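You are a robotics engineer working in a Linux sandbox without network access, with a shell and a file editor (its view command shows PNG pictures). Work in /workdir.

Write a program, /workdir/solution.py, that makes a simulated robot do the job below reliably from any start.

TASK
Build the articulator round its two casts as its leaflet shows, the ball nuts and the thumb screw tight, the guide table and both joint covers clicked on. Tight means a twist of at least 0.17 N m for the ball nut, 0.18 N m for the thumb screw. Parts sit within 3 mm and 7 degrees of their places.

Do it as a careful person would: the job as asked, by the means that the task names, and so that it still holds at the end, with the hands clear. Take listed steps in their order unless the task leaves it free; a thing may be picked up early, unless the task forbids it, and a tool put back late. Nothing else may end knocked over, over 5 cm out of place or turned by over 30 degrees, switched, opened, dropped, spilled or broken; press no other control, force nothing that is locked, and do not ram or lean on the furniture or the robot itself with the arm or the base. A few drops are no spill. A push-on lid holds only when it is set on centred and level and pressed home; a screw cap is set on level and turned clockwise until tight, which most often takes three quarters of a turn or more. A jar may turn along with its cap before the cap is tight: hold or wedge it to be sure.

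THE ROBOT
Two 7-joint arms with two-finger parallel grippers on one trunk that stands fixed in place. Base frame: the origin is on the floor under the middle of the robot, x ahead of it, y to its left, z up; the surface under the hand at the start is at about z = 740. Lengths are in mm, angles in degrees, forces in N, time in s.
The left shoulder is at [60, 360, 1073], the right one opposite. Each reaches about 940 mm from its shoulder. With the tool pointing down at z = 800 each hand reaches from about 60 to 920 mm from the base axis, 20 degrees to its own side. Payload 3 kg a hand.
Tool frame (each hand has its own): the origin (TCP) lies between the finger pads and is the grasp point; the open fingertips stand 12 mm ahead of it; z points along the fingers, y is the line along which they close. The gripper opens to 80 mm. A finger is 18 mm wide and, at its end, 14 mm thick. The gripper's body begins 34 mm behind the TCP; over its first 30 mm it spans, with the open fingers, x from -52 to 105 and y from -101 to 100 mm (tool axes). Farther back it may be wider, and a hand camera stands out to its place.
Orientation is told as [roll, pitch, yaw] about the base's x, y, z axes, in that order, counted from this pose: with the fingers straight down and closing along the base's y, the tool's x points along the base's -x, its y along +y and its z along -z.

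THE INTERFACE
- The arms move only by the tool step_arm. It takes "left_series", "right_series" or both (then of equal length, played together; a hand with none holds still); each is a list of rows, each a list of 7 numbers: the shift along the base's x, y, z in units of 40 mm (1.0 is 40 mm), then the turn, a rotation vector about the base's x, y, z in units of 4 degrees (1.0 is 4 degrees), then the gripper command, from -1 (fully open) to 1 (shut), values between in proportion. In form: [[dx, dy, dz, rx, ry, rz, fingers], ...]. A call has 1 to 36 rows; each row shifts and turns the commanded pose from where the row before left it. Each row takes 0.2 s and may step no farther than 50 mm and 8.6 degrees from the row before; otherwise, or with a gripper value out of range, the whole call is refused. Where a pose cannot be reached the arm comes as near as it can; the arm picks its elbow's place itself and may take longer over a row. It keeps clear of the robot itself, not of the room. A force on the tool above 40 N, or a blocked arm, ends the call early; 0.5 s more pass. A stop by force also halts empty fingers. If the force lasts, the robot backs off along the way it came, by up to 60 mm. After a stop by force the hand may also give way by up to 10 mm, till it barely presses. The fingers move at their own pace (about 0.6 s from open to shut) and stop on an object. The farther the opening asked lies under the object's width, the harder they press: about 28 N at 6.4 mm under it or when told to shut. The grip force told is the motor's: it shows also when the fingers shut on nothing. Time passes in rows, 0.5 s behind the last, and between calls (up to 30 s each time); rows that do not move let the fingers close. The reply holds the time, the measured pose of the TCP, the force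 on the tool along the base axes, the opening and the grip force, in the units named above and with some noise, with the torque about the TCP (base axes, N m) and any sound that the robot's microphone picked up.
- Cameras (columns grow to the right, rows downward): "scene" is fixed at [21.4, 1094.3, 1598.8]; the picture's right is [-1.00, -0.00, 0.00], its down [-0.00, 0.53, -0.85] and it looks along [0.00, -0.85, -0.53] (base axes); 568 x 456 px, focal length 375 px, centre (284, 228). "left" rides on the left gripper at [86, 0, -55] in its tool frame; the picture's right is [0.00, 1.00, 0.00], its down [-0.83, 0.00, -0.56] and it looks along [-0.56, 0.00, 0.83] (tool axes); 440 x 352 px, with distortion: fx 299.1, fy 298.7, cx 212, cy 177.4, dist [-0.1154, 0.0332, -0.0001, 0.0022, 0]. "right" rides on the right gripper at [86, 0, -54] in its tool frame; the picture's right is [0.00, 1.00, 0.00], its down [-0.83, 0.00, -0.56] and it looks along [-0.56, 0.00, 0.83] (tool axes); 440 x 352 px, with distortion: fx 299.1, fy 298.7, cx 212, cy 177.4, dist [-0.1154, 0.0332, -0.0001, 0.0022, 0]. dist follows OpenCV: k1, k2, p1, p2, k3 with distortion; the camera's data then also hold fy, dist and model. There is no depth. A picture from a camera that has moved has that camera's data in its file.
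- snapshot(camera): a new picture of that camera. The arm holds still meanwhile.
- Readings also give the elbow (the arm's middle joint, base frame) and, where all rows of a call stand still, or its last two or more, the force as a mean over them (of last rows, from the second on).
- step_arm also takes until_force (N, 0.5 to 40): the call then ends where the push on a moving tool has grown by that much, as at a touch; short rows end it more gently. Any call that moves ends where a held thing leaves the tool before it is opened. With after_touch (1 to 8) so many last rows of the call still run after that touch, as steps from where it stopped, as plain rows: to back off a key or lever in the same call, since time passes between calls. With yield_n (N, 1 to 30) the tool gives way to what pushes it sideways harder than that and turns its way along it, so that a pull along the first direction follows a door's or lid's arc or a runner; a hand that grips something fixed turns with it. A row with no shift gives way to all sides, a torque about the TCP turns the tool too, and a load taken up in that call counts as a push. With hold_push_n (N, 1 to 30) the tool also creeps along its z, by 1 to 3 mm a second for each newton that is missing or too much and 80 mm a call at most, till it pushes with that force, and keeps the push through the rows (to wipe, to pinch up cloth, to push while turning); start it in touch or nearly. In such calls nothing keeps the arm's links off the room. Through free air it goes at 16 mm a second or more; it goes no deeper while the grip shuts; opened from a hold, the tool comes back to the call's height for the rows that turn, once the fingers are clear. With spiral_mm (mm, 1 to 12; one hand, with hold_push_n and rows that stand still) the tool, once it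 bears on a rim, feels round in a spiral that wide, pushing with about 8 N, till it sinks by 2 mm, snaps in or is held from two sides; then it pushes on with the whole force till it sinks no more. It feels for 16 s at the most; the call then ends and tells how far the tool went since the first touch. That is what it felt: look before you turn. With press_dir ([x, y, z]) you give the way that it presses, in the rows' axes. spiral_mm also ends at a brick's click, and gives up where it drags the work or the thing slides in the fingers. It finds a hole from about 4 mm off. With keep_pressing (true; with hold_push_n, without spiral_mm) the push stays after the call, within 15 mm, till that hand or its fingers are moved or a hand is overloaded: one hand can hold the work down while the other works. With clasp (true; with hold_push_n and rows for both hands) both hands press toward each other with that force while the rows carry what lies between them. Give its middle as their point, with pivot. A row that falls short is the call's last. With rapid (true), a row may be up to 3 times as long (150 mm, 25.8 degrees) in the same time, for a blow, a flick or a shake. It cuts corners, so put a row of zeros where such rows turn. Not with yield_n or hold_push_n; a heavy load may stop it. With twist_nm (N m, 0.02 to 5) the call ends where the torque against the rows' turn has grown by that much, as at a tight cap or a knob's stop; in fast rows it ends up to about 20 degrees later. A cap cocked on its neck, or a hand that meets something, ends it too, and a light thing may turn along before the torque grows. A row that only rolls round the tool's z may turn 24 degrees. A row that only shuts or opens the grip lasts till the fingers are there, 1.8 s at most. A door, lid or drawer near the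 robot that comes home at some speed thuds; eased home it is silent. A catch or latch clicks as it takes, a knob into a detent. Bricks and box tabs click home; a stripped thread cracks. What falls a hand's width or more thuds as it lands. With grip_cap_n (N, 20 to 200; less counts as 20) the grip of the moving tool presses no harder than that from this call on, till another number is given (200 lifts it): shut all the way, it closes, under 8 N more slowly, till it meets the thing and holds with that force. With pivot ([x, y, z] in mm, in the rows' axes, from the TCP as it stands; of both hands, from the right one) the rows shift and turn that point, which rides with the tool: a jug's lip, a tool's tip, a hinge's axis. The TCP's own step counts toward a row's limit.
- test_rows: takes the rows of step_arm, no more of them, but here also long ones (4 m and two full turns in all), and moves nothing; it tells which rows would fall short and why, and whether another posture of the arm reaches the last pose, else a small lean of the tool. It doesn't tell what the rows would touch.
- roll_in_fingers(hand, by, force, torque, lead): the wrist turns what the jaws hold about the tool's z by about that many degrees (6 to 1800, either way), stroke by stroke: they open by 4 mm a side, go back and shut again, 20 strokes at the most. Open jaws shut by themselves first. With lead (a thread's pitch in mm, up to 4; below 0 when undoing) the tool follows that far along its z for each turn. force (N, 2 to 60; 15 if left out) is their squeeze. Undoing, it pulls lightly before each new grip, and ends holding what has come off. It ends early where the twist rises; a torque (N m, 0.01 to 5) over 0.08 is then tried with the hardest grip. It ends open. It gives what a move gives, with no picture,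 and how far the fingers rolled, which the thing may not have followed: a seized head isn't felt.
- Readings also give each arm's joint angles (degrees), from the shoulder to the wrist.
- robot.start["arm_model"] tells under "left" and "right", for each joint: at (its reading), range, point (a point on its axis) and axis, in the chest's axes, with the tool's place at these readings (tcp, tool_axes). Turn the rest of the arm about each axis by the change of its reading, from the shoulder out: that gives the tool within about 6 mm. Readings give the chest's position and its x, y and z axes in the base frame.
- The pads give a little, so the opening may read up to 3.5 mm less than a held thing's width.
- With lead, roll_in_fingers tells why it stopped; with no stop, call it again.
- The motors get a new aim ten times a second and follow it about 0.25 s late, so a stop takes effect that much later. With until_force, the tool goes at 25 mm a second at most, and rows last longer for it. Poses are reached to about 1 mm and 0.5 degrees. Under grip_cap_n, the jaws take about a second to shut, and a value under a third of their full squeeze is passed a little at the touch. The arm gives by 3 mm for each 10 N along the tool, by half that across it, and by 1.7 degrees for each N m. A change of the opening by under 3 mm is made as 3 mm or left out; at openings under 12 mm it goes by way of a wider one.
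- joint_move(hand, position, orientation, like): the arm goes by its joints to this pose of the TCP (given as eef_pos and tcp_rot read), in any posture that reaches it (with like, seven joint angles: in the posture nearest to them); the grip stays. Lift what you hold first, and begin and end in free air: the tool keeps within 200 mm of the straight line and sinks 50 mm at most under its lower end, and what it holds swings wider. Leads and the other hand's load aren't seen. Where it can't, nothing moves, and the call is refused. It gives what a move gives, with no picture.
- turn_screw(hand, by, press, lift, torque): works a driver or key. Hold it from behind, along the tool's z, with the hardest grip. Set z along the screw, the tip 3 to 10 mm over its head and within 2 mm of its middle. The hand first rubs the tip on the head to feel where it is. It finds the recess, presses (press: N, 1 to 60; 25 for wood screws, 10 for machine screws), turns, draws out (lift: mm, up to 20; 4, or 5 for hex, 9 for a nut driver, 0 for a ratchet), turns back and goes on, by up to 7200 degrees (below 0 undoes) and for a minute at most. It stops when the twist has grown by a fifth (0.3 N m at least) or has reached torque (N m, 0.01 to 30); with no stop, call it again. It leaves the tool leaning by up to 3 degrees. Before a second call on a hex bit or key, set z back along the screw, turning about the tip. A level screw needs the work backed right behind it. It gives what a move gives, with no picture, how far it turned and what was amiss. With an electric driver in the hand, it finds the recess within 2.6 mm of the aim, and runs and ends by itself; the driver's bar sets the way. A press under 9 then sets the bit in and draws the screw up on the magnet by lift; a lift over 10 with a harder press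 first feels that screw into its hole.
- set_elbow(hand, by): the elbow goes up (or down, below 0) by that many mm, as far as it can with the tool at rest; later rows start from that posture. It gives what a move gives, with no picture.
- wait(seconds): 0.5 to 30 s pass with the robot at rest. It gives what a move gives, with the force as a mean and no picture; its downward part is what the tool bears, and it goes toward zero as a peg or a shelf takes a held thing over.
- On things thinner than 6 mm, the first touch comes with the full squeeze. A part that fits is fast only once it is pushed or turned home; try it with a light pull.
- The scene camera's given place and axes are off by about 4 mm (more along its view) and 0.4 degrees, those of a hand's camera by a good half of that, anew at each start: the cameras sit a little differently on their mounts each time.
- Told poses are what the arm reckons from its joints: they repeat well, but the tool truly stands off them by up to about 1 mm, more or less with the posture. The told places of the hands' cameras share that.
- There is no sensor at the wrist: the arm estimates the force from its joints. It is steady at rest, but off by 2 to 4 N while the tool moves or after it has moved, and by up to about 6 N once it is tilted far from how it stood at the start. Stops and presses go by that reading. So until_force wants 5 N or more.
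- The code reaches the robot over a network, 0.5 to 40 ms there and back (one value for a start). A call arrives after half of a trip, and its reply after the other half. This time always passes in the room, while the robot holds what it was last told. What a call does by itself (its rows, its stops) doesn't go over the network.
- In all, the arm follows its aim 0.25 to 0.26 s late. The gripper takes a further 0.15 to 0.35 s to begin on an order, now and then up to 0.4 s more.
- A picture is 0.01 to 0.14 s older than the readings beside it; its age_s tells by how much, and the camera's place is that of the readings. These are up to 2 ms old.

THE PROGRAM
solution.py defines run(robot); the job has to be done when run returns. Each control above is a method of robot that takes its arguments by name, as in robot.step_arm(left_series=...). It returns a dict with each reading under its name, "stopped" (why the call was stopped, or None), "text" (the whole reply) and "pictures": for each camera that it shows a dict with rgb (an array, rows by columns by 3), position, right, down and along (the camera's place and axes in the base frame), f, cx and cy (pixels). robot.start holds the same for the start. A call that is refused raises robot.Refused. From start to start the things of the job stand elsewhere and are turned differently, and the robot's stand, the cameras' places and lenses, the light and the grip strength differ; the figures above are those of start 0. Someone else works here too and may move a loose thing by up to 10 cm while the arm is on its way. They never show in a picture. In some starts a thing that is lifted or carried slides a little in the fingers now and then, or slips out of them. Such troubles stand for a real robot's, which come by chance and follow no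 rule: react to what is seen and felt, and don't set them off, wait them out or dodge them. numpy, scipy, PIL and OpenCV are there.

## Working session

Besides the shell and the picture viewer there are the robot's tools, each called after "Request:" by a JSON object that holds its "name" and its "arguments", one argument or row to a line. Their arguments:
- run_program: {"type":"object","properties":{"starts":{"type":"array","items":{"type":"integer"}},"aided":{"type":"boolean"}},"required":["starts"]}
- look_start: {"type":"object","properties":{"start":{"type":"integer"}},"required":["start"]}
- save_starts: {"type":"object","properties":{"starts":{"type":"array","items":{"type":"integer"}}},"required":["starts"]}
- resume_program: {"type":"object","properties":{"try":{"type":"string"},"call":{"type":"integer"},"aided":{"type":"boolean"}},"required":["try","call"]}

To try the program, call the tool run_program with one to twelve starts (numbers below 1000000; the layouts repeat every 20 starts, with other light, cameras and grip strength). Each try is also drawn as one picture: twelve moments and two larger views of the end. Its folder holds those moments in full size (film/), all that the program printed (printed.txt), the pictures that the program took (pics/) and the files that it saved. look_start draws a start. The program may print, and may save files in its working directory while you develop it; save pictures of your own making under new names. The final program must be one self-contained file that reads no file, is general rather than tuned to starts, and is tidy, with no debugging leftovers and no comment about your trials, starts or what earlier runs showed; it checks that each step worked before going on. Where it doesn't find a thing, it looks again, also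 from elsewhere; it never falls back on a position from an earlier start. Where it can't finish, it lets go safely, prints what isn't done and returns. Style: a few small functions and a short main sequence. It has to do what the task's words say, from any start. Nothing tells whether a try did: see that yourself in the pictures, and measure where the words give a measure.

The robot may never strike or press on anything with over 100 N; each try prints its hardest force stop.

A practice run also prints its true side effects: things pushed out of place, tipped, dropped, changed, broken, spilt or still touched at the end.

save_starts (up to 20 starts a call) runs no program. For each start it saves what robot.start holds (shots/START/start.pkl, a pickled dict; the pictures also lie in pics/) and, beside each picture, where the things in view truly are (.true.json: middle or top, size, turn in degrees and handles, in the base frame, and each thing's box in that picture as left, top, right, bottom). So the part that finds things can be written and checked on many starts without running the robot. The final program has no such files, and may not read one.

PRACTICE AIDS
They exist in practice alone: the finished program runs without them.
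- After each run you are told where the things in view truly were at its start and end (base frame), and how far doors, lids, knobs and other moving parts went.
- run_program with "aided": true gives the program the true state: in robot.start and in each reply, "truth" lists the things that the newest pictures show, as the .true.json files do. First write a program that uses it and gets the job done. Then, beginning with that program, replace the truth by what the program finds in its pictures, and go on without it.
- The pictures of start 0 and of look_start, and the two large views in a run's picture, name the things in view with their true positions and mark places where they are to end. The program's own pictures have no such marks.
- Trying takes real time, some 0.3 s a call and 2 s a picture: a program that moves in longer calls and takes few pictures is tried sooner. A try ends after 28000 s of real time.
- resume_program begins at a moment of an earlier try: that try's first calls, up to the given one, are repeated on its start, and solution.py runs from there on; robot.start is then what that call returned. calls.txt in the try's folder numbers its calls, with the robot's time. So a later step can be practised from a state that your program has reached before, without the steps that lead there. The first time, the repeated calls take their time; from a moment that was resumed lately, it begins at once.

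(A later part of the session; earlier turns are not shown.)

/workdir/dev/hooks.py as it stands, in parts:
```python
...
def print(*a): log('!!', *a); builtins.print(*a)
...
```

Request:
{"name": "run_program", "arguments": {
  "starts": [200,201,202,203,204,205,206,207,213,217,218,219],
  "aided": false
}}

```text
start 200: the program ran to its end; ended at 1136 s after 701 calls; force stops 0; side effects: none; picture: runs/037_start200/film.png
truly, at the start (base frame, mm): lower articulator frame middle [580.0, -136.0, 791.0], turned -94.0 degrees; articulator pillar middle [725.0, -295.0, 799.0], turned -88.0 degrees; articulator pillar middle [727.0, -345.0, 799.0], turned -88.0 degrees; articulator crossbar middle [670.0, 45.0, 745.0], turned -90.0 degrees; lower mounting plate middle [435.0, -67.0, 747.0], turned -177.0 degrees; mounted lower cast middle [638.0, -301.0, 757.0], turned -43.0 degrees; wax bite record middle [806.0, -395.0, 744.0], turned 76.0 degrees; mounted upper cast middle [580.0, -400.0, 759.0], turned -100.0 degrees; upper mounting plate middle [531.0, -266.0, 745.0], turned -64.0 degrees; upper articulator frame middle [552.0, 65.0, 745.0], turned -98.0 degrees; incisal pin middle [728.0, -394.0, 804.0], turned -88.0 degrees; ball nut middle [330.0, 67.0, 752.0], turned -117.0 degrees; ball nut middle [440.0, -232.0, 752.0], turned 10.0 degrees; incisal guide table middle [732.0, 74.0, 749.0], turned 180.0 degrees; thumb screw middle [638.0, -19.0, 750.0], turned -21.0 degrees; joint cover middle [365.0, -50.0, 747.0], turned 88.0 degrees
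truly, at the end (base frame, mm): lower articulator frame middle [581.0, -136.0, 791.0], turned -96.0 degrees; articulator pillar middle [655.0, -88.0, 790.0], turned -72.0 degrees; articulator pillar middle [642.0, -198.0, 790.0], turned -55.0 degrees; articulator crossbar middle [648.0, -144.0, 828.0], turned -97.0 degrees; lower mounting plate middle [589.0, -137.0, 764.0], turned 83.0 degrees; mounted lower cast middle [589.0, -137.0, 783.0], turned -96.0 degrees; wax bite record middle [587.0, -137.0, 801.0], turned -95.0 degrees; mounted upper cast middle [587.0, -137.0, 821.0], turned -94.0 degrees; upper mounting plate middle [588.0, -137.0, 840.0], turned -93.0 degrees; upper articulator frame middle [582.0, -136.0, 849.0], turned -97.0 degrees; incisal pin middle [517.0, -129.0, 827.0], turned -57.0 degrees; ball nut middle [642.0, -198.0, 845.0], turned 172.0 degrees; ball nut middle [654.0, -89.0, 845.0], turned 10.0 degrees; incisal guide table middle [517.0, -129.0, 758.0], turned 155.0 degrees; thumb screw middle [588.0, -137.0, 854.0], turned -68.0 degrees; joint cover middle [642.0, -198.0, 862.0], turned 49.0 degrees
The articulator is built.

start 201: the program ran to its end; ended at 1241 s after 772 calls; force stops 0; side effects: none; picture: runs/037_start201/film.png
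truly, at the start (base frame, mm): lower articulator frame middle [574.0, 21.0, 791.0], turned 88.0 degrees; articulator pillar middle [671.0, -160.0, 799.0], turned -91.0 degrees; articulator pillar middle [671.0, -210.0, 799.0], turned -91.0 degrees; articulator crossbar middle [681.0, 195.0, 745.0], turned -87.0 degrees; lower mounting plate middle [403.0, 4.0, 747.0], turned 25.0 degrees; mounted lower cast middle [521.0, -115.0, 757.0], turned 27.0 degrees; wax bite record middle [727.0, -78.0, 744.0], turned -77.0 degrees; mounted upper cast middle [503.0, -255.0, 759.0], turned 42.0 degrees; upper mounting plate middle [373.0, -199.0, 745.0], turned -167.0 degrees; upper articulator frame middle [556.0, 197.0, 745.0], turned -92.0 degrees; incisal pin middle [670.0, -259.0, 804.0], turned -91.0 degrees; ball nut middle [743.0, 10.0, 752.0], turned 173.0 degrees; incisal guide table middle [672.0, -93.0, 749.0], turned -89.0 degrees; thumb screw middle [830.0, -253.0, 758.0], turned 0.0 degrees; joint cover middle [627.0, 306.0, 747.0], turned -119.0 degrees; numbered cast base middle [690.0, 390.0, 757.0], turned -90.0 degrees
truly, at the end (base frame, mm): lower articulator frame middle [573.0, 22.0, 791.0], turned 87.0 degrees; mounted lower cast middle [568.0, 22.0, 783.0], turned 88.0 degrees; wax bite record middle [569.0, 21.0, 801.0], turned 89.0 degrees; mounted upper cast middle [567.0, 21.0, 821.0], turned 88.0 degrees; upper mounting plate middle [566.0, 21.0, 840.0], turned -93.0 degrees; upper articulator frame middle [572.0, 22.0, 849.0], turned 86.0 degrees; incisal pin middle [638.0, 17.0, 827.0], turned -81.0 degrees; incisal guide table middle [638.0, 18.0, 758.0], turned -91.0 degrees; thumb screw middle [566.0, 21.0, 854.0], turned -22.0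 degrees; joint cover middle [502.0, -29.0, 862.0], turned -156.0 degrees; joint cover middle [509.0, 81.0, 862.0], turned 39.0 degrees; flask clamp base middle [550.0, -605.0, 771.0], turned -90.0 degrees; lower flask half middle [495.0, -453.0, 755.0], turned -90.0 degrees; lower flask half middle [582.0, -453.0, 755.0], turned -90.0 degrees; pressure plate middle [642.0, -605.0, 750.0], turned -90.0 degrees; bridge mould middle [495.0, -350.0, 753.0], turned -90.0 degrees
Blue plate: the blue plate is not where it lay.
Upper cast: it does not come to rest in its place.
Thumb screw: no hand can get at it.
The articulator is built.

start 202: the program ran to its end; ended at 1064 s after 666 calls; force stops 0; side effects: none; picture: runs/037_start202/film.png
truly, at the start (base frame, mm): lower articulator frame middle [579.0, -75.0, 791.0], turned -91.0 degrees; articulator pillar middle [717.0, -224.0, 799.0], turned -105.0 degrees; articulator pillar middle [704.0, -272.0, 799.0], turned -105.0 degrees; articulator crossbar middle [641.0, 124.0, 745.0], turned -91.0 degrees; lower mounting plate middle [391.0, -161.0, 747.0], turned 122.0 degrees; mounted lower cast middle [320.0, -298.0, 757.0], turned 149.0 degrees; wax bite record middle [714.0, -138.0, 744.0], turned 76.0 degrees; mounted upper cast middle [587.0, -199.0, 759.0], turned -93.0 degrees; upper mounting plate middle [445.0, -267.0, 745.0], turned 30.0 degrees; upper articulator frame middle [531.0, 102.0, 745.0], turned -92.0 degrees; incisal pin middle [691.0, -319.0, 804.0], turned -105.0 degrees; ball nut middle [410.0, -44.0, 752.0], turned -25.0 degrees; incisal guide table middle [440.0, -107.0, 749.0], turned 36.0 degrees; thumb screw middle [419.0, 150.0, 758.0], turned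 -179.0 degrees; joint cover middle [703.0, 141.0, 747.0], turned 167.0 degrees; joint cover middle [465.0, -56.0, 747.0], turned -93.0 degrees
truly, at the end (base frame, mm): lower articulator frame middle [578.0, -72.0, 791.0], turned -95.0 degrees; articulator pillar middle [649.0, -22.0, 790.0], turned -79.0 degrees; articulator pillar middle [640.0, -132.0, 790.0], turned -57.0 degrees; articulator crossbar middle [645.0, -77.0, 828.0], turned -95.0 degrees; lower mounting plate middle [585.0, -73.0, 764.0], turned 84.0 degrees; mounted lower cast middle [585.0, -73.0, 783.0], turned -96.0 degrees; wax bite record middle [583.0, -73.0, 801.0], turned -96.0 degrees; mounted upper cast middle [583.0, -73.0, 821.0], turned -96.0 degrees; upper mounting plate middle [584.0, -74.0, 840.0], turned 84.0 degrees; upper articulator frame middle [578.0, -73.0, 849.0], turned -95.0 degrees; incisal pin middle [513.0, -68.0, 827.0], turned -74.0 degrees; ball nut middle [640.0, -132.0, 845.0], turned -53.0 degrees; ball nut middle [649.0, -23.0, 845.0], turned 79.0 degrees; incisal guide table middle [513.0, -67.0, 758.0], turned -4.0 degrees; thumb screw middle [584.0, -74.0, 854.0], turned -110.0 degrees; joint cover middle [640.0, -133.0, 862.0], turned 141.0 degrees
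The articulator is built.

start 203: the program ran to its end; ended at 1125 s after 676 calls; force stops 0; side effects: none; picture: runs/037_start203/film.png
truly, at the start (base frame, mm): lower articulator frame middle [573.0, -76.0, 791.0], turned -86.0 degrees; articulator pillar middle [731.0, -237.0, 799.0], turned -90.0 degrees; articulator pillar middle [731.0, -287.0, 799.0], turned -90.0 degrees; articulator crossbar middle [659.0, 88.0, 745.0], turned -94.0 degrees; lower mounting plate middle [616.0, -311.0, 747.0], turned 50.0 degrees; mounted lower cast middle [612.0, -205.0, 757.0], turned 103.0 degrees; wax bite record middle [709.0, -159.0, 744.0], turned -84.0 degrees; mounted upper cast middle [346.0, -159.0, 759.0], turned 44.0 degrees; upper mounting plate middle [463.0, -254.0, 745.0], turned 74.0 degrees; upper articulator frame middle [542.0, 158.0, 745.0], turned 176.0 degrees; incisal pin middle [730.0, -336.0, 804.0], turned -90.0 degrees; ball nut middle [751.0, 176.0, 752.0], turned -134.0 degrees; ball nut middle [384.0, 132.0, 752.0], turned 151.0 degrees; incisal guide table middle [731.0, -184.0, 755.0], turned 140.0 degrees; thumb screw middle [403.0, 90.0, 758.0], turned 138.0 degrees; joint cover middle [724.0, -82.0, 747.0], turned -116.0 degrees
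truly, at the end (base frame, mm): lower articulator frame middle [572.0, -77.0, 791.0], turned -87.0 degrees; articulator pillar middle [643.0, -127.0, 790.0], turned -26.0 degrees; articulator pillar middle [636.0, -18.0, 790.0], turned -71.0 degrees; articulator crossbar middle [640.0, -73.0, 828.0], turned -87.0 degrees; lower mounting plate middle [580.0, -76.0, 764.0], turned 92.0 degrees; mounted lower cast middle [580.0, -77.0, 783.0], turned -88.0 degrees; wax bite record middle [579.0, -77.0, 801.0], turned -89.0 degrees; mounted upper cast middle [580.0, -76.0, 821.0], turned -90.0 degrees; upper mounting plate middle [581.0, -76.0, 840.0], turned 88.0 degrees; upper articulator frame middle [573.0, -76.0, 849.0], turned -86.0 degrees; incisal pin middle [508.0, -81.0, 827.0], turned -64.0 degrees; ball nut middle [643.0, -128.0, 845.0], turned 139.0 degrees; ball nut middle [636.0, -18.0, 845.0], turned 113.0 degrees; incisal guide table middle [508.0, -81.0, 758.0], turned 50.0 degrees; thumb screw middle [581.0, -76.0, 854.0], turned -79.0 degrees; joint cover middle [643.0, -127.0, 862.0], turned -71.0 degrees
Joint cover: the joint cover is not where it lay.
The articulator is built.

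start 204: the program ran to its end; ended at 1028 s after 636 calls; force stops 0; side effects: none; picture: runs/037_start204/film.png
truly, at the start (base frame, mm): lower articulator frame middle [581.0, -52.0, 791.0], turned -94.0 degrees; articulator pillar middle [680.0, -227.0, 799.0], turned -94.0 degrees; articulator pillar middle [677.0, -277.0, 799.0], turned -94.0 degrees; articulator crossbar middle [661.0, 125.0, 745.0], turned -87.0 degrees; lower mounting plate middle [727.0, -106.0, 747.0], turned -133.0 degrees; mounted lower cast middle [585.0, -194.0, 757.0], turned -74.0 degrees; wax bite record middle [430.0, 10.0, 744.0], turned 138.0 degrees; mounted upper cast middle [571.0, -293.0, 759.0], turned -97.0 degrees; upper mounting plate middle [481.0, -297.0, 745.0], turned -141.0 degrees; upper articulator frame middle [541.0, 161.0, 745.0], turned -90.0 degrees; incisal pin middle [673.0, -325.0, 804.0], turned -94.0 degrees; ball nut middle [281.0, 144.0, 752.0], turned 43.0 degrees; ball nut middle [437.0, -89.0, 752.0], turned -42.0 degrees; incisal guide table middle [692.0, 188.0, 749.0], turned -126.0 degrees; thumb screw middle [768.0, 130.0, 758.0], turned -33.0 degrees; joint cover middle [403.0, 123.0, 747.0], turned 119.0 degrees
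truly, at the end (base frame, mm): lower articulator frame middle [580.0, -53.0, 791.0], turned -97.0 degrees; articulator pillar middle [654.0, -7.0, 790.0], turned -88.0 degrees; articulator pillar middle [640.0, -116.0, 790.0], turned -46.0 degrees; articulator crossbar middle [646.0, -62.0, 828.0], turned -97.0 degrees; lower mounting plate middle [587.0, -54.0, 764.0], turned -97.0 degrees; mounted lower cast middle [587.0, -54.0, 783.0], turned -96.0 degrees; wax bite record middle [585.0, -54.0, 801.0], turned -97.0 degrees; mounted upper cast middle [585.0, -54.0, 821.0], turned -98.0 degrees; upper mounting plate middle [586.0, -54.0, 840.0], turned -99.0 degrees; upper articulator frame middle [580.0, -53.0, 849.0], turned -97.0 degrees; incisal pin middle [516.0, -45.0, 827.0], turned -47.0 degrees; ball nut middle [640.0, -116.0, 845.0], turned -73.0 degrees; incisal guide table middle [516.0, -45.0, 758.0], turned -118.0 degrees; thumb screw middle [586.0, -54.0, 854.0], turned -38.0 degrees; joint cover middle [653.0, -7.0, 862.0], turned 104.0 degrees; joint cover middle [639.0, -116.0, 862.0], turned 97.0 degrees
The articulator is built.

start 205: the program ran to its end; ended at 1321 s after 761 calls; force stops 1, the hardest at 40 N; side effects: none; picture: runs/037_start205/film.png
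truly, at the start (base frame, mm): lower articulator frame middle [687.0, -75.0, 791.0], turned -89.0 degrees; articulator pillar middle [815.0, -268.0, 799.0], turned -97.0 degrees; articulator pillar middle [810.0, -318.0, 799.0], turned -97.0 degrees; articulator crossbar middle [770.0, 95.0, 745.0], turned -90.0 degrees; lower mounting plate middle [543.0, -188.0, 747.0], turned -47.0 degrees; mounted lower cast middle [706.0, -209.0, 757.0], turned 149.0 degrees; wax bite record middle [830.0, -175.0, 744.0], turned -168.0 degrees; mounted upper cast middle [695.0, -339.0, 759.0], turned -85.0 degrees; upper mounting plate middle [520.0, -304.0, 745.0], turned 105.0 degrees; upper articulator frame middle [652.0, 127.0, 745.0], turned -96.0 degrees; incisal pin middle [804.0, -366.0, 804.0], turned -97.0 degrees; ball nut middle [393.0, 18.0, 752.0], turned -53.0 degrees; ball nut middle [479.0, 26.0, 752.0], turned 101.0 degrees; incisal guide table middle [831.0, -103.0, 749.0], turned -138.0 degrees; thumb screw middle [833.0, 221.0, 758.0], turned 93.0 degrees; joint cover middle [401.0, 84.0, 747.0], turned 95.0 degrees
truly, at the end (base frame, mm): lower articulator frame middle [697.0, -69.0, 791.0], turned -98.0 degrees; articulator pillar middle [756.0, -132.0, 790.0], turned -50.0 degrees; articulator crossbar middle [763.0, -77.0, 828.0], turned -98.0 degrees; mounted upper cast middle [704.0, -70.0, 821.0], turned -99.0 degrees; upper mounting plate middle [705.0, -71.0, 840.0], turned 81.0 degrees; upper articulator frame middle [698.0, -70.0, 849.0], turned -98.0 degrees; incisal pin middle [633.0, -61.0, 827.0], turned -77.0 degrees; ball nut middle [756.0, -132.0, 845.0], turned -100.0 degrees; incisal guide table middle [633.0, -60.0, 758.0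], turned 143.0 degrees; thumb screw middle [705.0, -71.0, 854.0], turned 179.0 degrees; joint cover middle [771.0, -24.0, 862.0], turned 55.0 degrees; joint cover middle [756.0, -133.0, 862.0], turned -21.0 degrees; lower flask half middle [595.0, -553.0, 755.0], turned -90.0 degrees; flask clamp base middle [650.0, -705.0, 771.0], turned -90.0 degrees; bridge mould middle [595.0, -450.0, 753.0], turned -90.0 degrees; lower flask half middle [682.0, -553.0, 755.0], turned -90.0 degrees
Guide table: stopped in row 2 (right hand): the force on the tool passed its limit at 40 N (the readings are from after the stop); the commanded pose is now the measured one.
Guide table: it has not clicked.
The articulator is built.

start 206: the program ran to its end; ended at 1071 s after 637 calls; force stops 0; side effects: none; picture: runs/037_start206/film.png
truly, at the start (base frame, mm): lower articulator frame middle [573.0, -103.0, 791.0], turned -92.0 degrees; articulator pillar middle [721.0, -284.0, 799.0], turned -80.0 degrees; articulator pillar middle [730.0, -334.0, 799.0], turned -80.0 degrees; articulator crossbar middle [659.0, 149.0, 745.0], turned -93.0 degrees; mounted lower cast middle [634.0, -233.0, 757.0], turned -93.0 degrees; wax bite record middle [724.0, -184.0, 744.0], turned -80.0 degrees; mounted upper cast middle [584.0, -327.0, 759.0], turned -78.0 degrees; upper mounting plate middle [373.0, -162.0, 745.0], turned -83.0 degrees; upper articulator frame middle [537.0, 79.0, 745.0], turned 86.0 degrees; incisal pin middle [738.0, -382.0, 804.0], turned -80.0 degrees; ball nut middle [408.0, -29.0, 752.0], turned -48.0 degrees; ball nut middle [366.0, -83.0, 752.0], turned -142.0 degrees; incisal guide table middle [645.0, 22.0, 749.0], turned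 -105.0 degrees; thumb screw middle [722.0, -116.0, 758.0], turned -81.0 degrees; joint cover middle [724.0, 152.0, 747.0], turned -159.0 degrees; joint cover middle [417.0, 39.0, 747.0], turned 138.0 degrees
truly, at the end (base frame, mm): lower articulator frame middle [573.0, -103.0, 791.0], turned -94.0 degrees; articulator pillar middle [643.0, -52.0, 790.0], turned -61.0 degrees; articulator pillar middle [636.0, -162.0, 790.0], turned -44.0 degrees; articulator crossbar middle [640.0, -107.0, 828.0], turned -94.0 degrees; lower mounting plate middle [580.0, -104.0, 764.0], turned 85.0 degrees; mounted lower cast middle [580.0, -104.0, 783.0], turned -95.0 degrees; wax bite record middle [579.0, -104.0, 801.0], turned -96.0 degrees; mounted upper cast middle [579.0, -105.0, 821.0], turned -97.0 degrees; upper mounting plate middle [579.0, -105.0, 840.0], turned -98.0 degrees; upper articulator frame middle [573.0, -103.0, 849.0], turned -94.0 degrees; incisal pin middle [507.0, -99.0, 827.0], turned -50.0 degrees; ball nut middle [637.0, -162.0, 845.0], turned -95.0 degrees; ball nut middle [644.0, -53.0, 845.0], turned -172.0 degrees; incisal guide table middle [508.0, -99.0, 758.0], turned -118.0 degrees; thumb screw middle [579.0, -105.0, 854.0], turned -151.0 degrees; joint cover middle [636.0, -163.0, 862.0], turned 139.0 degrees
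Upper frame: the upper frame is not where it lay.
The articulator is built.

start 207: the program ran to its end; ended at 1683 s after 905 calls; force stops 0; side effects: none; picture: runs/037_start207/film.png
truly, at the start (base frame, mm): lower articulator frame middle [581.0, -40.0, 791.0], turned -88.0 degrees; articulator pillar middle [719.0, -206.0, 799.0], turned -91.0 degrees; articulator pillar middle [718.0, -256.0, 799.0], turned -91.0 degrees; articulator crossbar middle [671.0, 166.0, 745.0], turned -88.0 degrees; lower mounting plate middle [361.0, -41.0, 747.0], turned 118.0 degrees; mounted lower cast middle [501.0, -204.0, 757.0], turned 32.0 degrees; wax bite record middle [713.0, -131.0, 744.0], turned -84.0 degrees; mounted upper cast middle [408.0, -351.0, 759.0], turned -58.0 degrees; upper mounting plate middle [619.0, -213.0, 745.0], turned -137.0 degrees; upper articulator frame middle [551.0, 143.0, 745.0], turned -92.0 degrees; incisal pin middle [717.0, -304.0, 804.0], turned -91.0 degrees; ball nut middle [348.0, 178.0, 752.0], turned 3.0 degrees; ball nut middle [349.0, 87.0, 752.0], turned 176.0 degrees; incisal guide table middle [726.0, -103.0, 755.0], turned -41.0 degrees; thumb screw middle [583.0, 191.0, 758.0], turned 96.0 degrees; joint cover middle [479.0, 230.0, 747.0], turned -83.0 degrees
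truly, at the end (base frame, mm): lower articulator frame middle [569.0, -25.0, 791.0], turned -104.0 degrees; articulator pillar middle [648.0, 13.0, 790.0], turned -84.0 degrees; articulator pillar middle [621.0, -94.0, 790.0], turned -64.0 degrees; articulator crossbar middle [635.0, -41.0, 828.0], turned -104.0 degrees; lower mounting plate middle [577.0, -27.0, 764.0], turned 75.0 degrees; mounted lower cast middle [576.0, -27.0, 783.0], turned -104.0 degrees; wax bite record middle [575.0, -27.0, 801.0], turned -106.0 degrees; mounted upper cast middle [575.0, -27.0, 821.0], turned -106.0 degrees; upper mounting plate middle [576.0, -28.0, 840.0], turned -106.0 degrees; upper articulator frame middle [570.0, -26.0, 849.0], turned -104.0 degrees; incisal pin middle [506.0, -10.0, 827.0], turned -53.0 degrees; ball nut middle [648.0, 12.0, 845.0], turned -49.0 degrees; ball nut middle [621.0, -94.0, 845.0], turned 146.0 degrees; incisal guide table middle [507.0, -9.0, 758.0], turned -16.0 degrees; thumb screw middle [576.0, -28.0, 854.0], turned -38.0 degrees; joint cover middle [648.0, 12.0, 862.0], turned -101.0 degrees
Guide table: it does not come to rest in its place.
Setting the guide table down: it does not come to rest in its place.
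Guide table: it has not clicked.
Guide table: the guide table is not where it lay.
Red plate: the red plate is not where it lay.
Incisal pin: it does not sit in its place.
Incisal pin: it does not sit in its place.
The articulator is built.

start 213: the program ran to its end; ended at 1115 s after 670 calls; force stops 0; side effects: none; picture: runs/037_start213/film.png
truly, at the start (base frame, mm): lower articulator frame middle [672.0, 4.0, 791.0], turned -85.0 degrees; articulator pillar middle [822.0, -150.0, 799.0], turned -90.0 degrees; articulator pillar middle [822.0, -200.0, 799.0], turned -90.0 degrees; articulator crossbar middle [776.0, 194.0, 745.0], turned -89.0 degrees; lower mounting plate middle [595.0, -172.0, 747.0], turned -87.0 degrees; mounted lower cast middle [681.0, -140.0, 757.0], turned -95.0 degrees; wax bite record middle [822.0, -58.0, 744.0], turned -93.0 degrees; mounted upper cast middle [682.0, -229.0, 759.0], turned -94.0 degrees; upper mounting plate middle [484.0, -173.0, 745.0], turned 84.0 degrees; upper articulator frame middle [603.0, 232.0, 745.0], turned -52.0 degrees; incisal pin middle [822.0, -249.0, 804.0], turned -90.0 degrees; ball nut middle [523.0, 24.0, 752.0], turned -116.0 degrees; ball nut middle [584.0, -241.0, 752.0], turned -102.0 degrees; incisal guide table middle [771.0, 195.0, 759.0], turned -57.0 degrees; thumb screw middle [782.0, -192.0, 758.0], turned -35.0 degrees; joint cover middle [823.0, 250.0, 747.0], turned -119.0 degrees
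truly, at the end (base frame, mm): lower articulator frame middle [669.0, 8.0, 791.0], turned -90.0 degrees; articulator pillar middle [737.0, 63.0, 790.0], turned -63.0 degrees; articulator pillar middle [737.0, -47.0, 790.0], turned -40.0 degrees; articulator crossbar middle [737.0, 8.0, 828.0], turned -90.0 degrees; lower mounting plate middle [677.0, 8.0, 764.0], turned -90.0 degrees; mounted lower cast middle [677.0, 8.0, 783.0], turned -90.0 degrees; wax bite record middle [675.0, 7.0, 801.0], turned -91.0 degrees; mounted upper cast middle [676.0, 7.0, 821.0], turned -91.0 degrees; upper mounting plate middle [676.0, 7.0, 840.0], turned 88.0 degrees; upper articulator frame middle [670.0, 8.0, 849.0], turned -90.0 degrees; incisal pin middle [604.0, 8.0, 827.0], turned -63.0 degrees; ball nut middle [736.0, 63.0, 845.0], turned -104.0 degrees; ball nut middle [737.0, -47.0, 845.0], turned -110.0 degrees; incisal guide table middle [605.0, 7.0, 758.0], turned -111.0 degrees; thumb screw middle [676.0, 7.0, 854.0], turned 11.0 degrees; joint cover middle [737.0, 63.0, 862.0], turned -169.0 degrees
Guide table: stopped in row 5 (left hand): the held thing left the tool; the commanded pose is now the measured one.
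The articulator is built.

start 217: the program ran to its end; ended at 1072 s after 658 calls; force stops 0; side effects: none; picture: runs/037_start217/film.png
truly, at the start (base frame, mm): lower articulator frame middle [628.0, -142.0, 791.0], turned -72.0 degrees; articulator pillar middle [764.0, -323.0, 799.0], turned -84.0 degrees; articulator pillar middle [769.0, -373.0, 799.0], turned -84.0 degrees; articulator crossbar middle [720.0, 45.0, 745.0], turned -90.0 degrees; lower mounting plate middle [656.0, -315.0, 747.0], turned 139.0 degrees; mounted lower cast middle [470.0, -170.0, 757.0], turned 94.0 degrees; wax bite record middle [777.0, -230.0, 744.0], turned -89.0 degrees; mounted upper cast middle [353.0, -275.0, 759.0], turned -161.0 degrees; upper mounting plate middle [518.0, -311.0, 745.0], turned -71.0 degrees; upper articulator frame middle [594.0, 69.0, 745.0], turned -79.0 degrees; incisal pin middle [774.0, -421.0, 804.0], turned -84.0 degrees; ball nut middle [344.0, -28.0, 752.0], turned 64.0 degrees; ball nut middle [497.0, -79.0, 752.0], turned -11.0 degrees; incisal guide table middle [773.0, 93.0, 749.0], turned 155.0 degrees; thumb screw middle [458.0, -67.0, 758.0], turned -93.0 degrees; joint cover middle [775.0, -138.0, 747.0], turned -72.0 degrees
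truly, at the end (base frame, mm): lower articulator frame middle [623.0, -140.0, 791.0], turned -74.0 degrees; articulator pillar middle [672.0, -68.0, 790.0], turned -76.0 degrees; articulator pillar middle [703.0, -174.0, 790.0], turned -135.0 degrees; articulator crossbar middle [688.0, -121.0, 828.0], turned 106.0 degrees; lower mounting plate middle [631.0, -138.0, 764.0], turned 106.0 degrees; mounted lower cast middle [630.0, -138.0, 783.0], turned -73.0 degrees; wax bite record middle [629.0, -139.0, 801.0], turned -72.0 degrees; mounted upper cast middle [630.0, -138.0, 821.0], turned -73.0 degrees; upper mounting plate middle [631.0, -138.0, 840.0], turned -74.0 degrees; upper articulator frame middle [624.0, -140.0, 849.0], turned -74.0 degrees; incisal pin middle [561.0, -158.0, 827.0], turned -73.0 degrees; ball nut middle [672.0, -68.0, 845.0], turned 29.0 degrees; ball nut middle [703.0, -174.0, 845.0], turned 28.0 degrees; incisal guide table middle [561.0, -158.0, 758.0], turned 63.0 degrees; thumb screw middle [631.0, -138.0, 854.0], turned 119.0 degrees; joint cover middle [703.0, -174.0, 862.0], turned -19.0 degrees
The articulator is built.

start 218: the program ran to its end; ended at 1116 s after 696 calls; force stops 0; side effects: none; picture: runs/037_start218/film.png
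truly, at the start (base frame, mm): lower articulator frame middle [629.0, -159.0, 791.0], turned 94.0 degrees; articulator pillar middle [766.0, -309.0, 799.0], turned -84.0 degrees; articulator pillar middle [771.0, -359.0, 799.0], turned -84.0 degrees; articulator crossbar middle [710.0, 83.0, 745.0], turned -88.0 degrees; lower mounting plate middle [477.0, -302.0, 747.0], turned -154.0 degrees; mounted lower cast middle [677.0, -303.0, 757.0], turned 160.0 degrees; wax bite record middle [767.0, -195.0, 744.0], turned -100.0 degrees; mounted upper cast middle [651.0, -408.0, 759.0], turned 111.0 degrees; upper mounting plate middle [447.0, -413.0, 745.0], turned -139.0 degrees; upper articulator frame middle [575.0, 23.0, 745.0], turned 94.0 degrees; incisal pin middle [776.0, -407.0, 804.0], turned -84.0 degrees; ball nut middle [801.0, 82.0, 752.0], turned -90.0 degrees; ball nut middle [562.0, -269.0, 752.0], turned 175.0 degrees; incisal guide table middle [440.0, -71.0, 749.0], turned -64.0 degrees; thumb screw middle [576.0, 128.0, 758.0], turned -16.0 degrees; joint cover middle [493.0, -134.0, 747.0], turned -43.0 degrees
truly, at the end (base frame, mm): lower articulator frame middle [631.0, -162.0, 791.0], turned 94.0 degrees; articulator crossbar middle [564.0, -167.0, 828.0], turned -86.0 degrees; mounted lower cast middle [625.0, -163.0, 783.0], turned 94.0 degrees; wax bite record middle [627.0, -164.0, 801.0], turned 93.0 degrees; mounted upper cast middle [625.0, -163.0, 821.0], turned 93.0 degrees; upper mounting plate middle [625.0, -163.0, 840.0], turned -89.0 degrees; upper articulator frame middle [630.0, -162.0, 849.0], turned 94.0 degrees; incisal pin middle [696.0, -158.0, 827.0], turned -62.0 degrees; incisal guide table middle [695.0,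 -158.0, 758.0], turned -90.0 degrees; thumb screw middle [625.0, -163.0, 854.0], turned 103.0 degrees; joint cover middle [560.0, -112.0, 862.0], turned -136.0 degrees; joint cover middle [567.0, -221.0, 862.0], turned -76.0 degrees; lower flask half middle [545.0, -603.0, 755.0], turned -90.0 degrees; bridge mould middle [545.0, -500.0, 753.0], turned -90.0 degrees; flask clamp base middle [600.0, -755.0, 771.0], turned -90.0 degrees; lower flask half middle [632.0, -603.0, 755.0], turned -90.0 degrees
Wax bite: it does not come to rest in its place.
The articulator is built.

start 219: the program ran to its end; ended at 1315 s after 780 calls; force stops 0; side effects: none; picture: runs/037_start219/film.png
truly, at the start (base frame, mm): lower articulator frame middle [677.0, -121.0, 791.0], turned -88.0 degrees; articulator pillar middle [840.0, -344.0, 799.0], turned -88.0 degrees; articulator pillar middle [841.0, -394.0, 799.0], turned -88.0 degrees; articulator crossbar middle [773.0, 39.0, 745.0], turned -86.0 degrees; lower mounting plate middle [675.0, -265.0, 747.0], turned -11.0 degrees; mounted lower cast middle [516.0, -114.0, 757.0], turned -87.0 degrees; wax bite record middle [820.0, -248.0, 744.0], turned 168.0 degrees; mounted upper cast middle [641.0, -408.0, 759.0], turned 108.0 degrees; upper mounting plate middle [746.0, -377.0, 745.0], turned -37.0 degrees; upper articulator frame middle [648.0, 40.0, 745.0], turned -90.0 degrees; incisal pin middle [842.0, -443.0, 804.0], turned -88.0 degrees; ball nut middle [832.0, 110.0, 752.0], turned 77.0 degrees; ball nut middle [570.0, -237.0, 752.0], turned -99.0 degrees; incisal guide table middle [648.0, 50.0, 760.0], turned -27.0 degrees; thumb screw middle [870.0, -159.0, 758.0], turned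 -7.0 degrees; joint cover middle [452.0, 20.0, 747.0], turned -111.0 degrees
truly, at the end (base frame, mm): lower articulator frame middle [665.0, -102.0, 791.0], turned -107.0 degrees; articulator pillar middle [713.0, -174.0, 790.0], turned -50.0 degrees; articulator crossbar middle [729.0, -122.0, 828.0], turned -107.0 degrees; mounted lower cast middle [671.0, -104.0, 783.0], turned -108.0 degrees; mounted upper cast middle [672.0, -105.0, 821.0], turned -109.0 degrees; upper mounting plate middle [672.0, -105.0, 840.0], turned 71.0 degrees; upper articulator frame middle [666.0, -103.0, 849.0], turned -107.0 degrees; incisal pin middle [603.0, -84.0, 827.0], turned -62.0 degrees; ball nut middle [714.0, -174.0, 845.0], turned -7.0 degrees; ball nut middle [746.0, -69.0, 845.0], turned -127.0 degrees; incisal guide table middle [603.0, -83.0, 758.0], turned -85.0 degrees; thumb screw middle [672.0, -105.0, 854.0], turned -110.0 degrees; joint cover middle [745.0, -69.0, 862.0], turned -132.0 degrees; joint cover middle [714.0, -174.0, 862.0], turned -48.0 degrees; lower flask half middle [595.0, -603.0, 755.0], turned -90.0 degrees; bridge mould middle [595.0, -500.0, 753.0], turned -90.0 degrees
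Upper cast: the hand met something on its way.
Upper frame: it does not come to rest in its place.
Thumb screw: stopped in row 26 (right hand): the held thing left the tool; the commanded pose is now the measured one.
The articulator is built.
```

```bash
cd /workdir && ls runs/037_start205 && ls runs/037_start205/film && head -c 1500 runs/037_start205/calls.txt && for r in runs/037_*; do echo $r $(grep -c -i "snap " $r/calls.txt) $(ls $r/pics | wc -l); done
```

```text
calls.txt
film
film.png
pics
printed.txt
solution.py
00_0s.png
01_45s.png
02_109s.png
03_160s.png
04_236s.png
05_307s.png
06_442s.png
07_547s.png
08_755s.png
09_1032s.png
10_1146s.png
11_1321s.png
1 3.7 s step_arm
2 6.3 s step_arm
3 6.3 s snapshot
4 8.0 s step_arm
5 8.0 s snapshot
6 9.7 s step_arm
7 9.7 s snapshot
8 12.4 s step_arm
9 12.4 s snapshot
10 14.3 s step_arm
11 14.3 s snapshot
12 16.0 s step_arm
13 16.0 s snapshot
14 22.8 s step_arm
15 22.8 s snapshot
16 24.5 s step_arm
17 24.5 s snapshot
18 26.2 s step_arm
19 26.2 s snapshot
20 32.8 s step_arm
21 35.4 s step_arm
22 35.4 s snapshot
23 37.1 s step_arm
24 37.1 s snapshot
25 38.8 s step_arm
26 38.8 s snapshot
27 41.5 s step_arm
28 41.5 s snapshot
29 43.3 s step_arm
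30 43.3 s snapshot
31 45.0 s step_arm
32 45.0 s snapshot
33 51.7 s step_arm
34 51.7 s snapshot
35 53.5 s step_arm
36 53.5 s snapshot
37 55.2 s step_arm
38 55.2 s snapshot
39 90.7 s step_arm
40 90.7 s snapshot
41 94.3 s step_arm
42 94.3 s snapshot
43 102.2 s step_arm
44 102.2 s snapshot
45 106.0 s step_arm
46 106.0 s snapshot
47 107.6 s step_arm
48 109.2 s step_arm
49 109.2 s snapshot
50 113.5 s step_arm
51 113.5 s snapshot
52 115.2 s step_arm
53 117.6 s step_arm
54 118.3 s step_arm
55 119.4 s step_arm
56 121.2 s step_arm
57 123.7 s step_arm
58 123.7 s snapshot
59 127.2 s step_arm
60 127.2 s snapshot
61 132.4 s step_arm
62 132.4 s snapshot
63 136.7 s step_arm
64 136.7 s snapshot
65 138.0 s step_arm
66 138.0 s snapshot
67 143.7 s step_arm
68 143.7 s snapshot
69 145.2 s step_arm
70 147.8 s step_arm
71 148.7 s step_arm
72 149.7 s step_arm
73 150.6 s step_arm
74 151.5 s step_arm
75 152.2 s step_arm
76 153.8 s step_arm
77 155.5 s step_arm
78 159.7 s step_arruns/037_start200 0 420
runs/037_start201 0 478
runs/037_start202 0 398
runs/037_start203 0 402
runs/037_start204 0 380
runs/037_start205 0 446
runs/037_start206 0 382
runs/037_start207 0 546
runs/037_start213 0 410
runs/037_start217 0 394
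runs/037_start218 0 414
runs/037_start219 0 466
```

View /workdir/runs/037_start207/film.png

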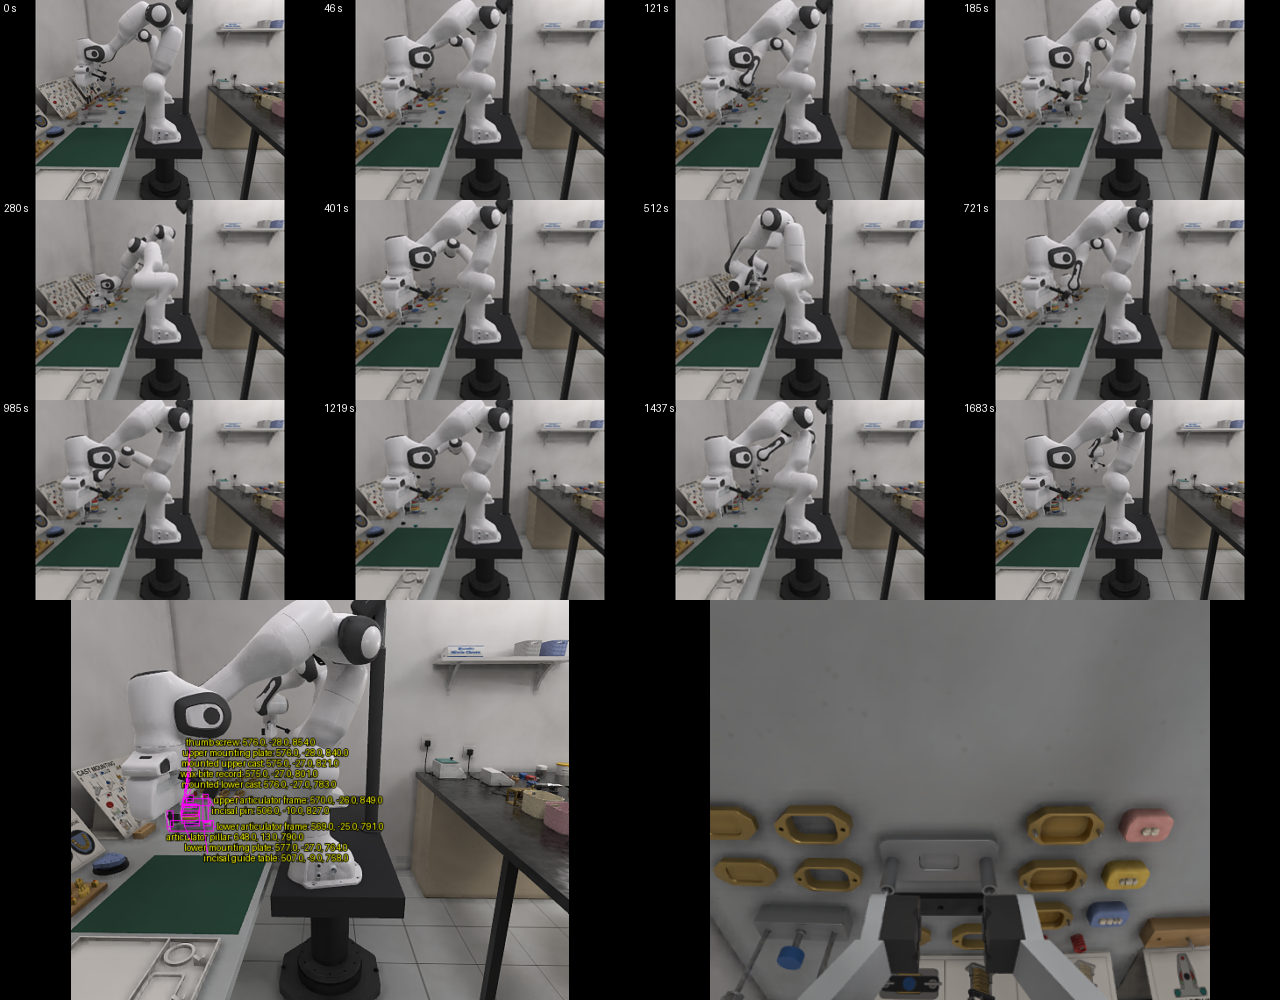

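```bash
cd /workdir && cat > dev/last.py <<'E'
import sys,glob,cv2,numpy as np
ims=[]
for r in sorted(glob.glob(f'/workdir/runs/{sys.argv[1]}_*')):
    p=sorted(glob.glob(r+'/pics/*.png'),key=lambda f:int(f.split('/')[-1].split('_')[0]))[-1]
    im=cv2.imread(p)[20:300,40:400].copy(); cv2.putText(im,r.split('start')[-1],(5,20),0,0.7,(0,255,255),2); ims.append(im)
while len(ims)%4: ims.append(ims[0]*0)
cv2.imwrite('/workdir/v/a.png',np.vstack([np.hstack(ims[i:i+4]) for i in range(0,len(ims),4)]))
E
python3 dev/last.py 037; ls runs/037_start205/pics | head
```

```text
000_left.json
000_left.png
000_right.json
000_right.png
000_scene.json
000_scene.png
004_left.json
004_left.png
006_left.json
006_left.png
```

View /workdir/v/a.png

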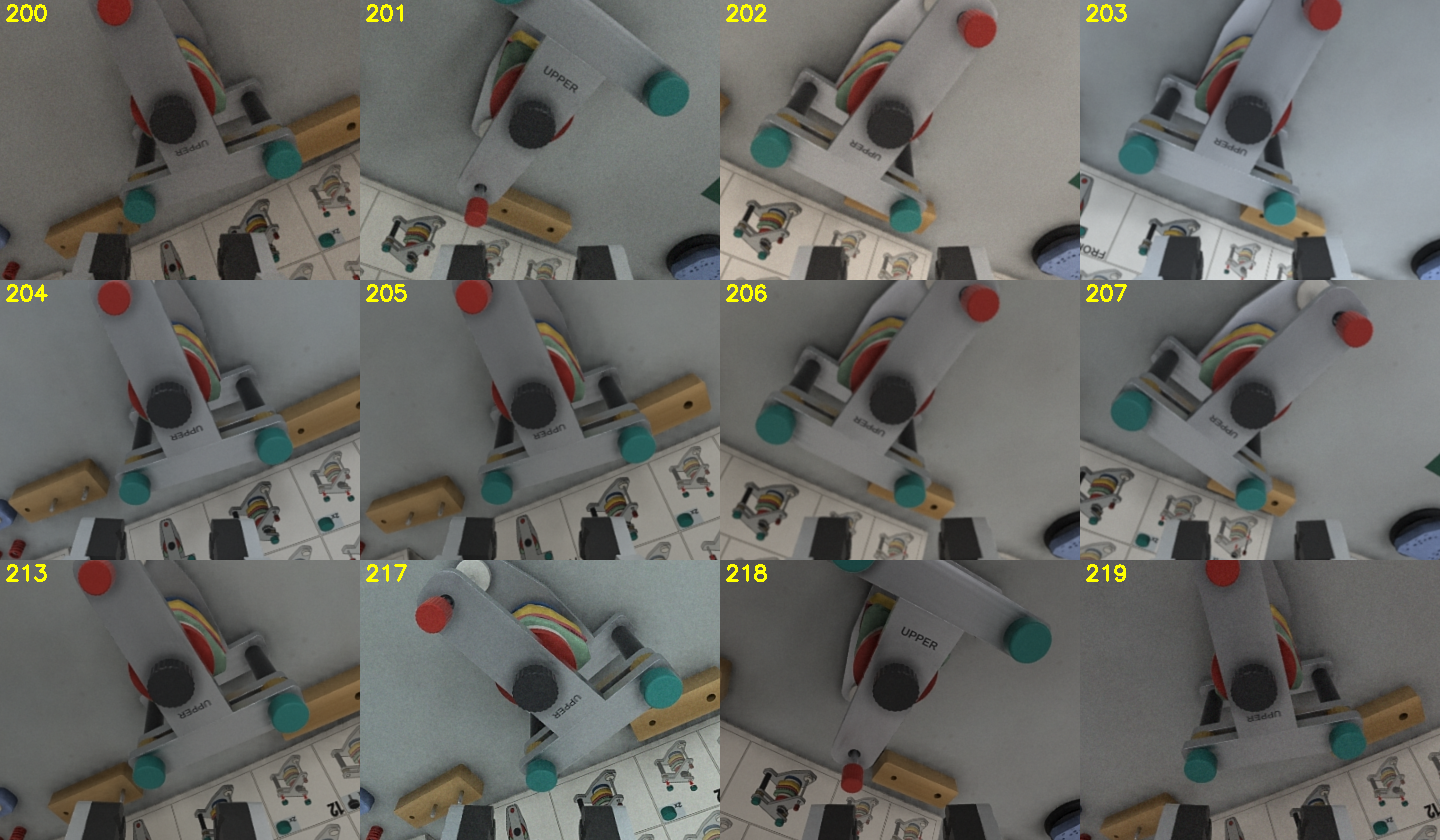

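```bash
cd /workdir && cat > dev/seq.py <<'E'
import sys,glob,cv2,numpy as np
r='/workdir/runs/'+sys.argv[1]
P=sorted(glob.glob(r+'/pics/*.png'),key=lambda f:int(f.split('/')[-1].split('_')[0]))[3:]
idx=range(int(sys.argv[2]),int(sys.argv[3])); ims=[]
for i in idx:
    im=cv2.resize(cv2.imread(P[i]),(300,240),interpolation=cv2.INTER_AREA); cv2.putText(im,f'{i} '+P[i].split('/')[-1][:-4],(5,16),0,0.5,(0,255,255),1); ims.append(im)
while len(ims)%5: ims.append(ims[0]*0)
cv2.imwrite('/workdir/v/a.png',np.vstack([np.hstack(ims[i:i+5]) for i in range(0,len(ims),5)])); print(len(P))
E
python3 dev/seq.py 037_start205 26 46; sed -n 60,110p runs/037_start205/calls.txt | tr '\n' ';'
```

```text
220
60 127.2 s snapshot;61 132.4 s step_arm;62 132.4 s snapshot;63 136.7 s step_arm;64 136.7 s snapshot;65 138.0 s step_arm;66 138.0 s snapshot;67 143.7 s step_arm;68 143.7 s snapshot;69 145.2 s step_arm;70 147.8 s step_arm;71 148.7 s step_arm;72 149.7 s step_arm;73 150.6 s step_arm;74 151.5 s step_arm;75 152.2 s step_arm;76 153.8 s step_arm;77 155.5 s step_arm;78 159.7 s step_arm;79 159.7 s snapshot;80 162.4 s step_arm;81 162.4 s snapshot;82 169.2 s step_arm;83 169.2 s snapshot;84 175.7 s step_arm;85 180.3 s step_arm;86 180.3 s snapshot;87 183.0 s step_arm;88 183.0 s snapshot;89 189.8 s step_arm;90 189.8 s snapshot;91 204.2 s step_arm;92 204.2 s snapshot;93 207.7 s step_arm;94 207.7 s snapshot;95 213.7 s step_arm;96 219.6 s step_arm;97 219.7 s snapshot;98 223.2 s step_arm;99 223.2 s snapshot;100 228.0 s step_arm;101 235.8 s step_arm;102 236.7 s step_arm;103 236.7 s snapshot;104 240.8 s step_arm;105 240.8 s snapshot;106 242.2 s step_arm;107 243.8 s step_arm;108 243.8 s snapshot;109 248.2 s step_arm;110 253.5 s step_arm;
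```

View /workdir/v/a.png

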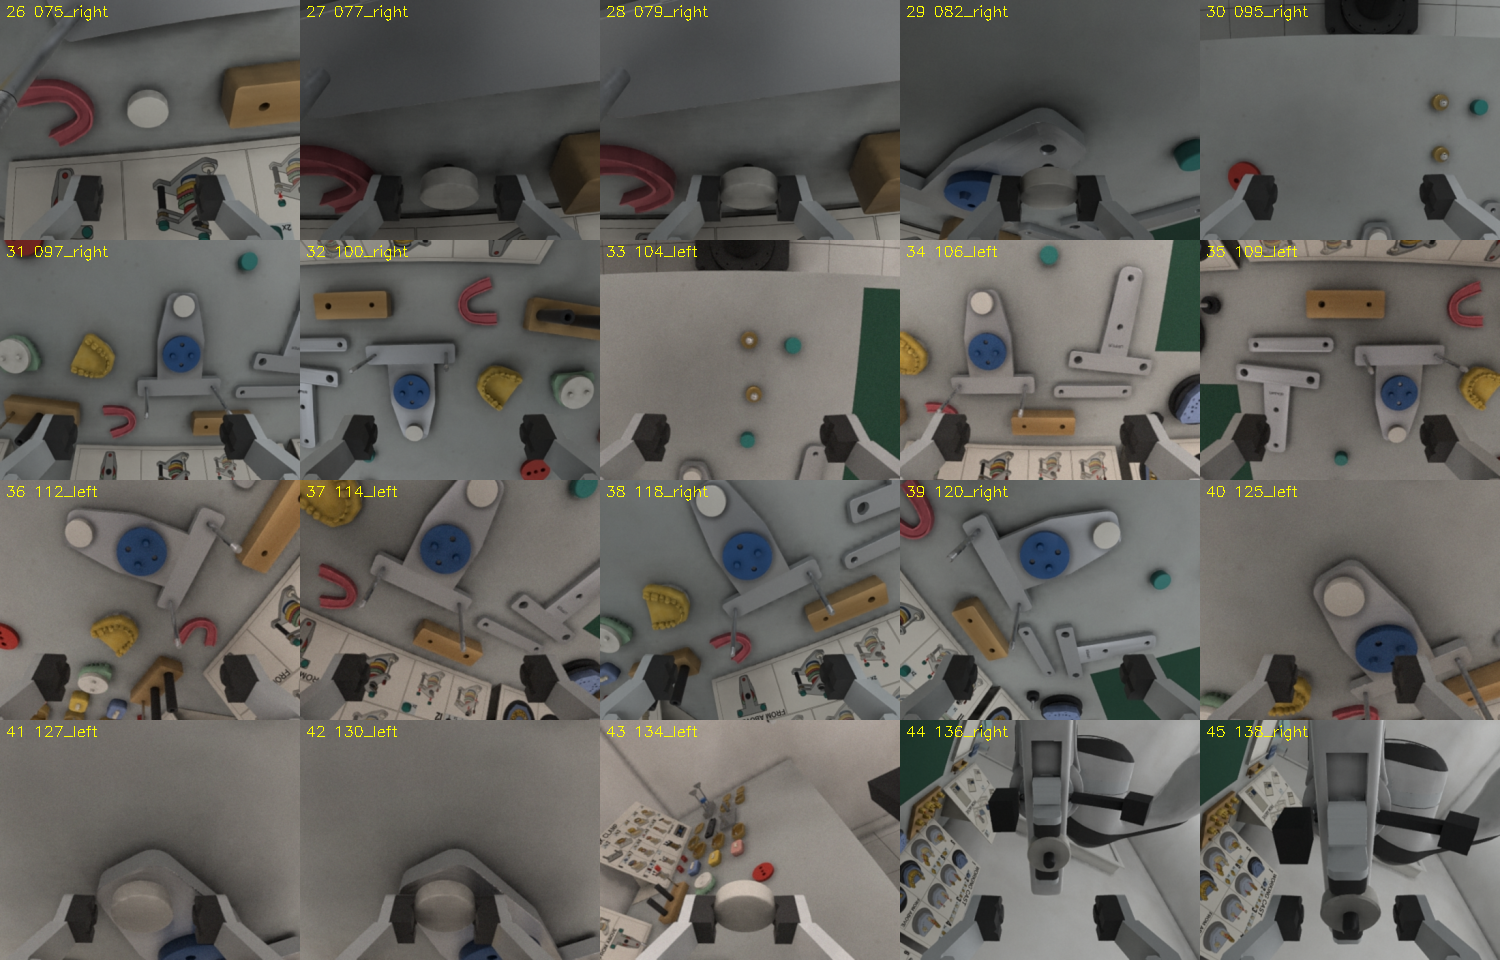

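```bash
cd /workdir && python3 dev/seq.py 037_start205 46 71; sed -n 110,175p runs/037_start205/calls.txt | tr '\n' ';' | sed 's/ s step_arm//g; s/ s snapshot/P/g'
```

```text
220
110 253.5;111 253.5P;112 259.1;113 259.1P;114 261.6;115 261.6P;116 262.7;117 264.3;118 265.4;119 271.8;120 275.3;121 278.4;122 286.2;123 286.2P;124 287.8;125 290.5;126 291.4;127 292.3;128 293.2;129 294.1;130 295.1;131 296.0;132 296.9;133 297.6;134 299.0;135 300.7;136 306.9;137 306.9P;138 309.6;139 309.6P;140 316.4;141 316.4P;142 322.9;143 327.6 s joint_move;144 332.1;145 332.1P;146 334.9;147 334.9P;148 341.6;149 341.6P;150 357.5;151 357.5P;152 361.1;153 361.1P;154 367.1;155 373.1;156 373.1P;157 376.6;158 376.7P;159 381.5;160 389.2;161 390.2;162 390.2P;163 394.6;164 394.6P;165 395.9;166 397.5;167 397.5P;168 401.9;169 407.3;170 407.3P;171 412.8;172 412.8P;173 415.2;174 415.2P;175 416.4;
```

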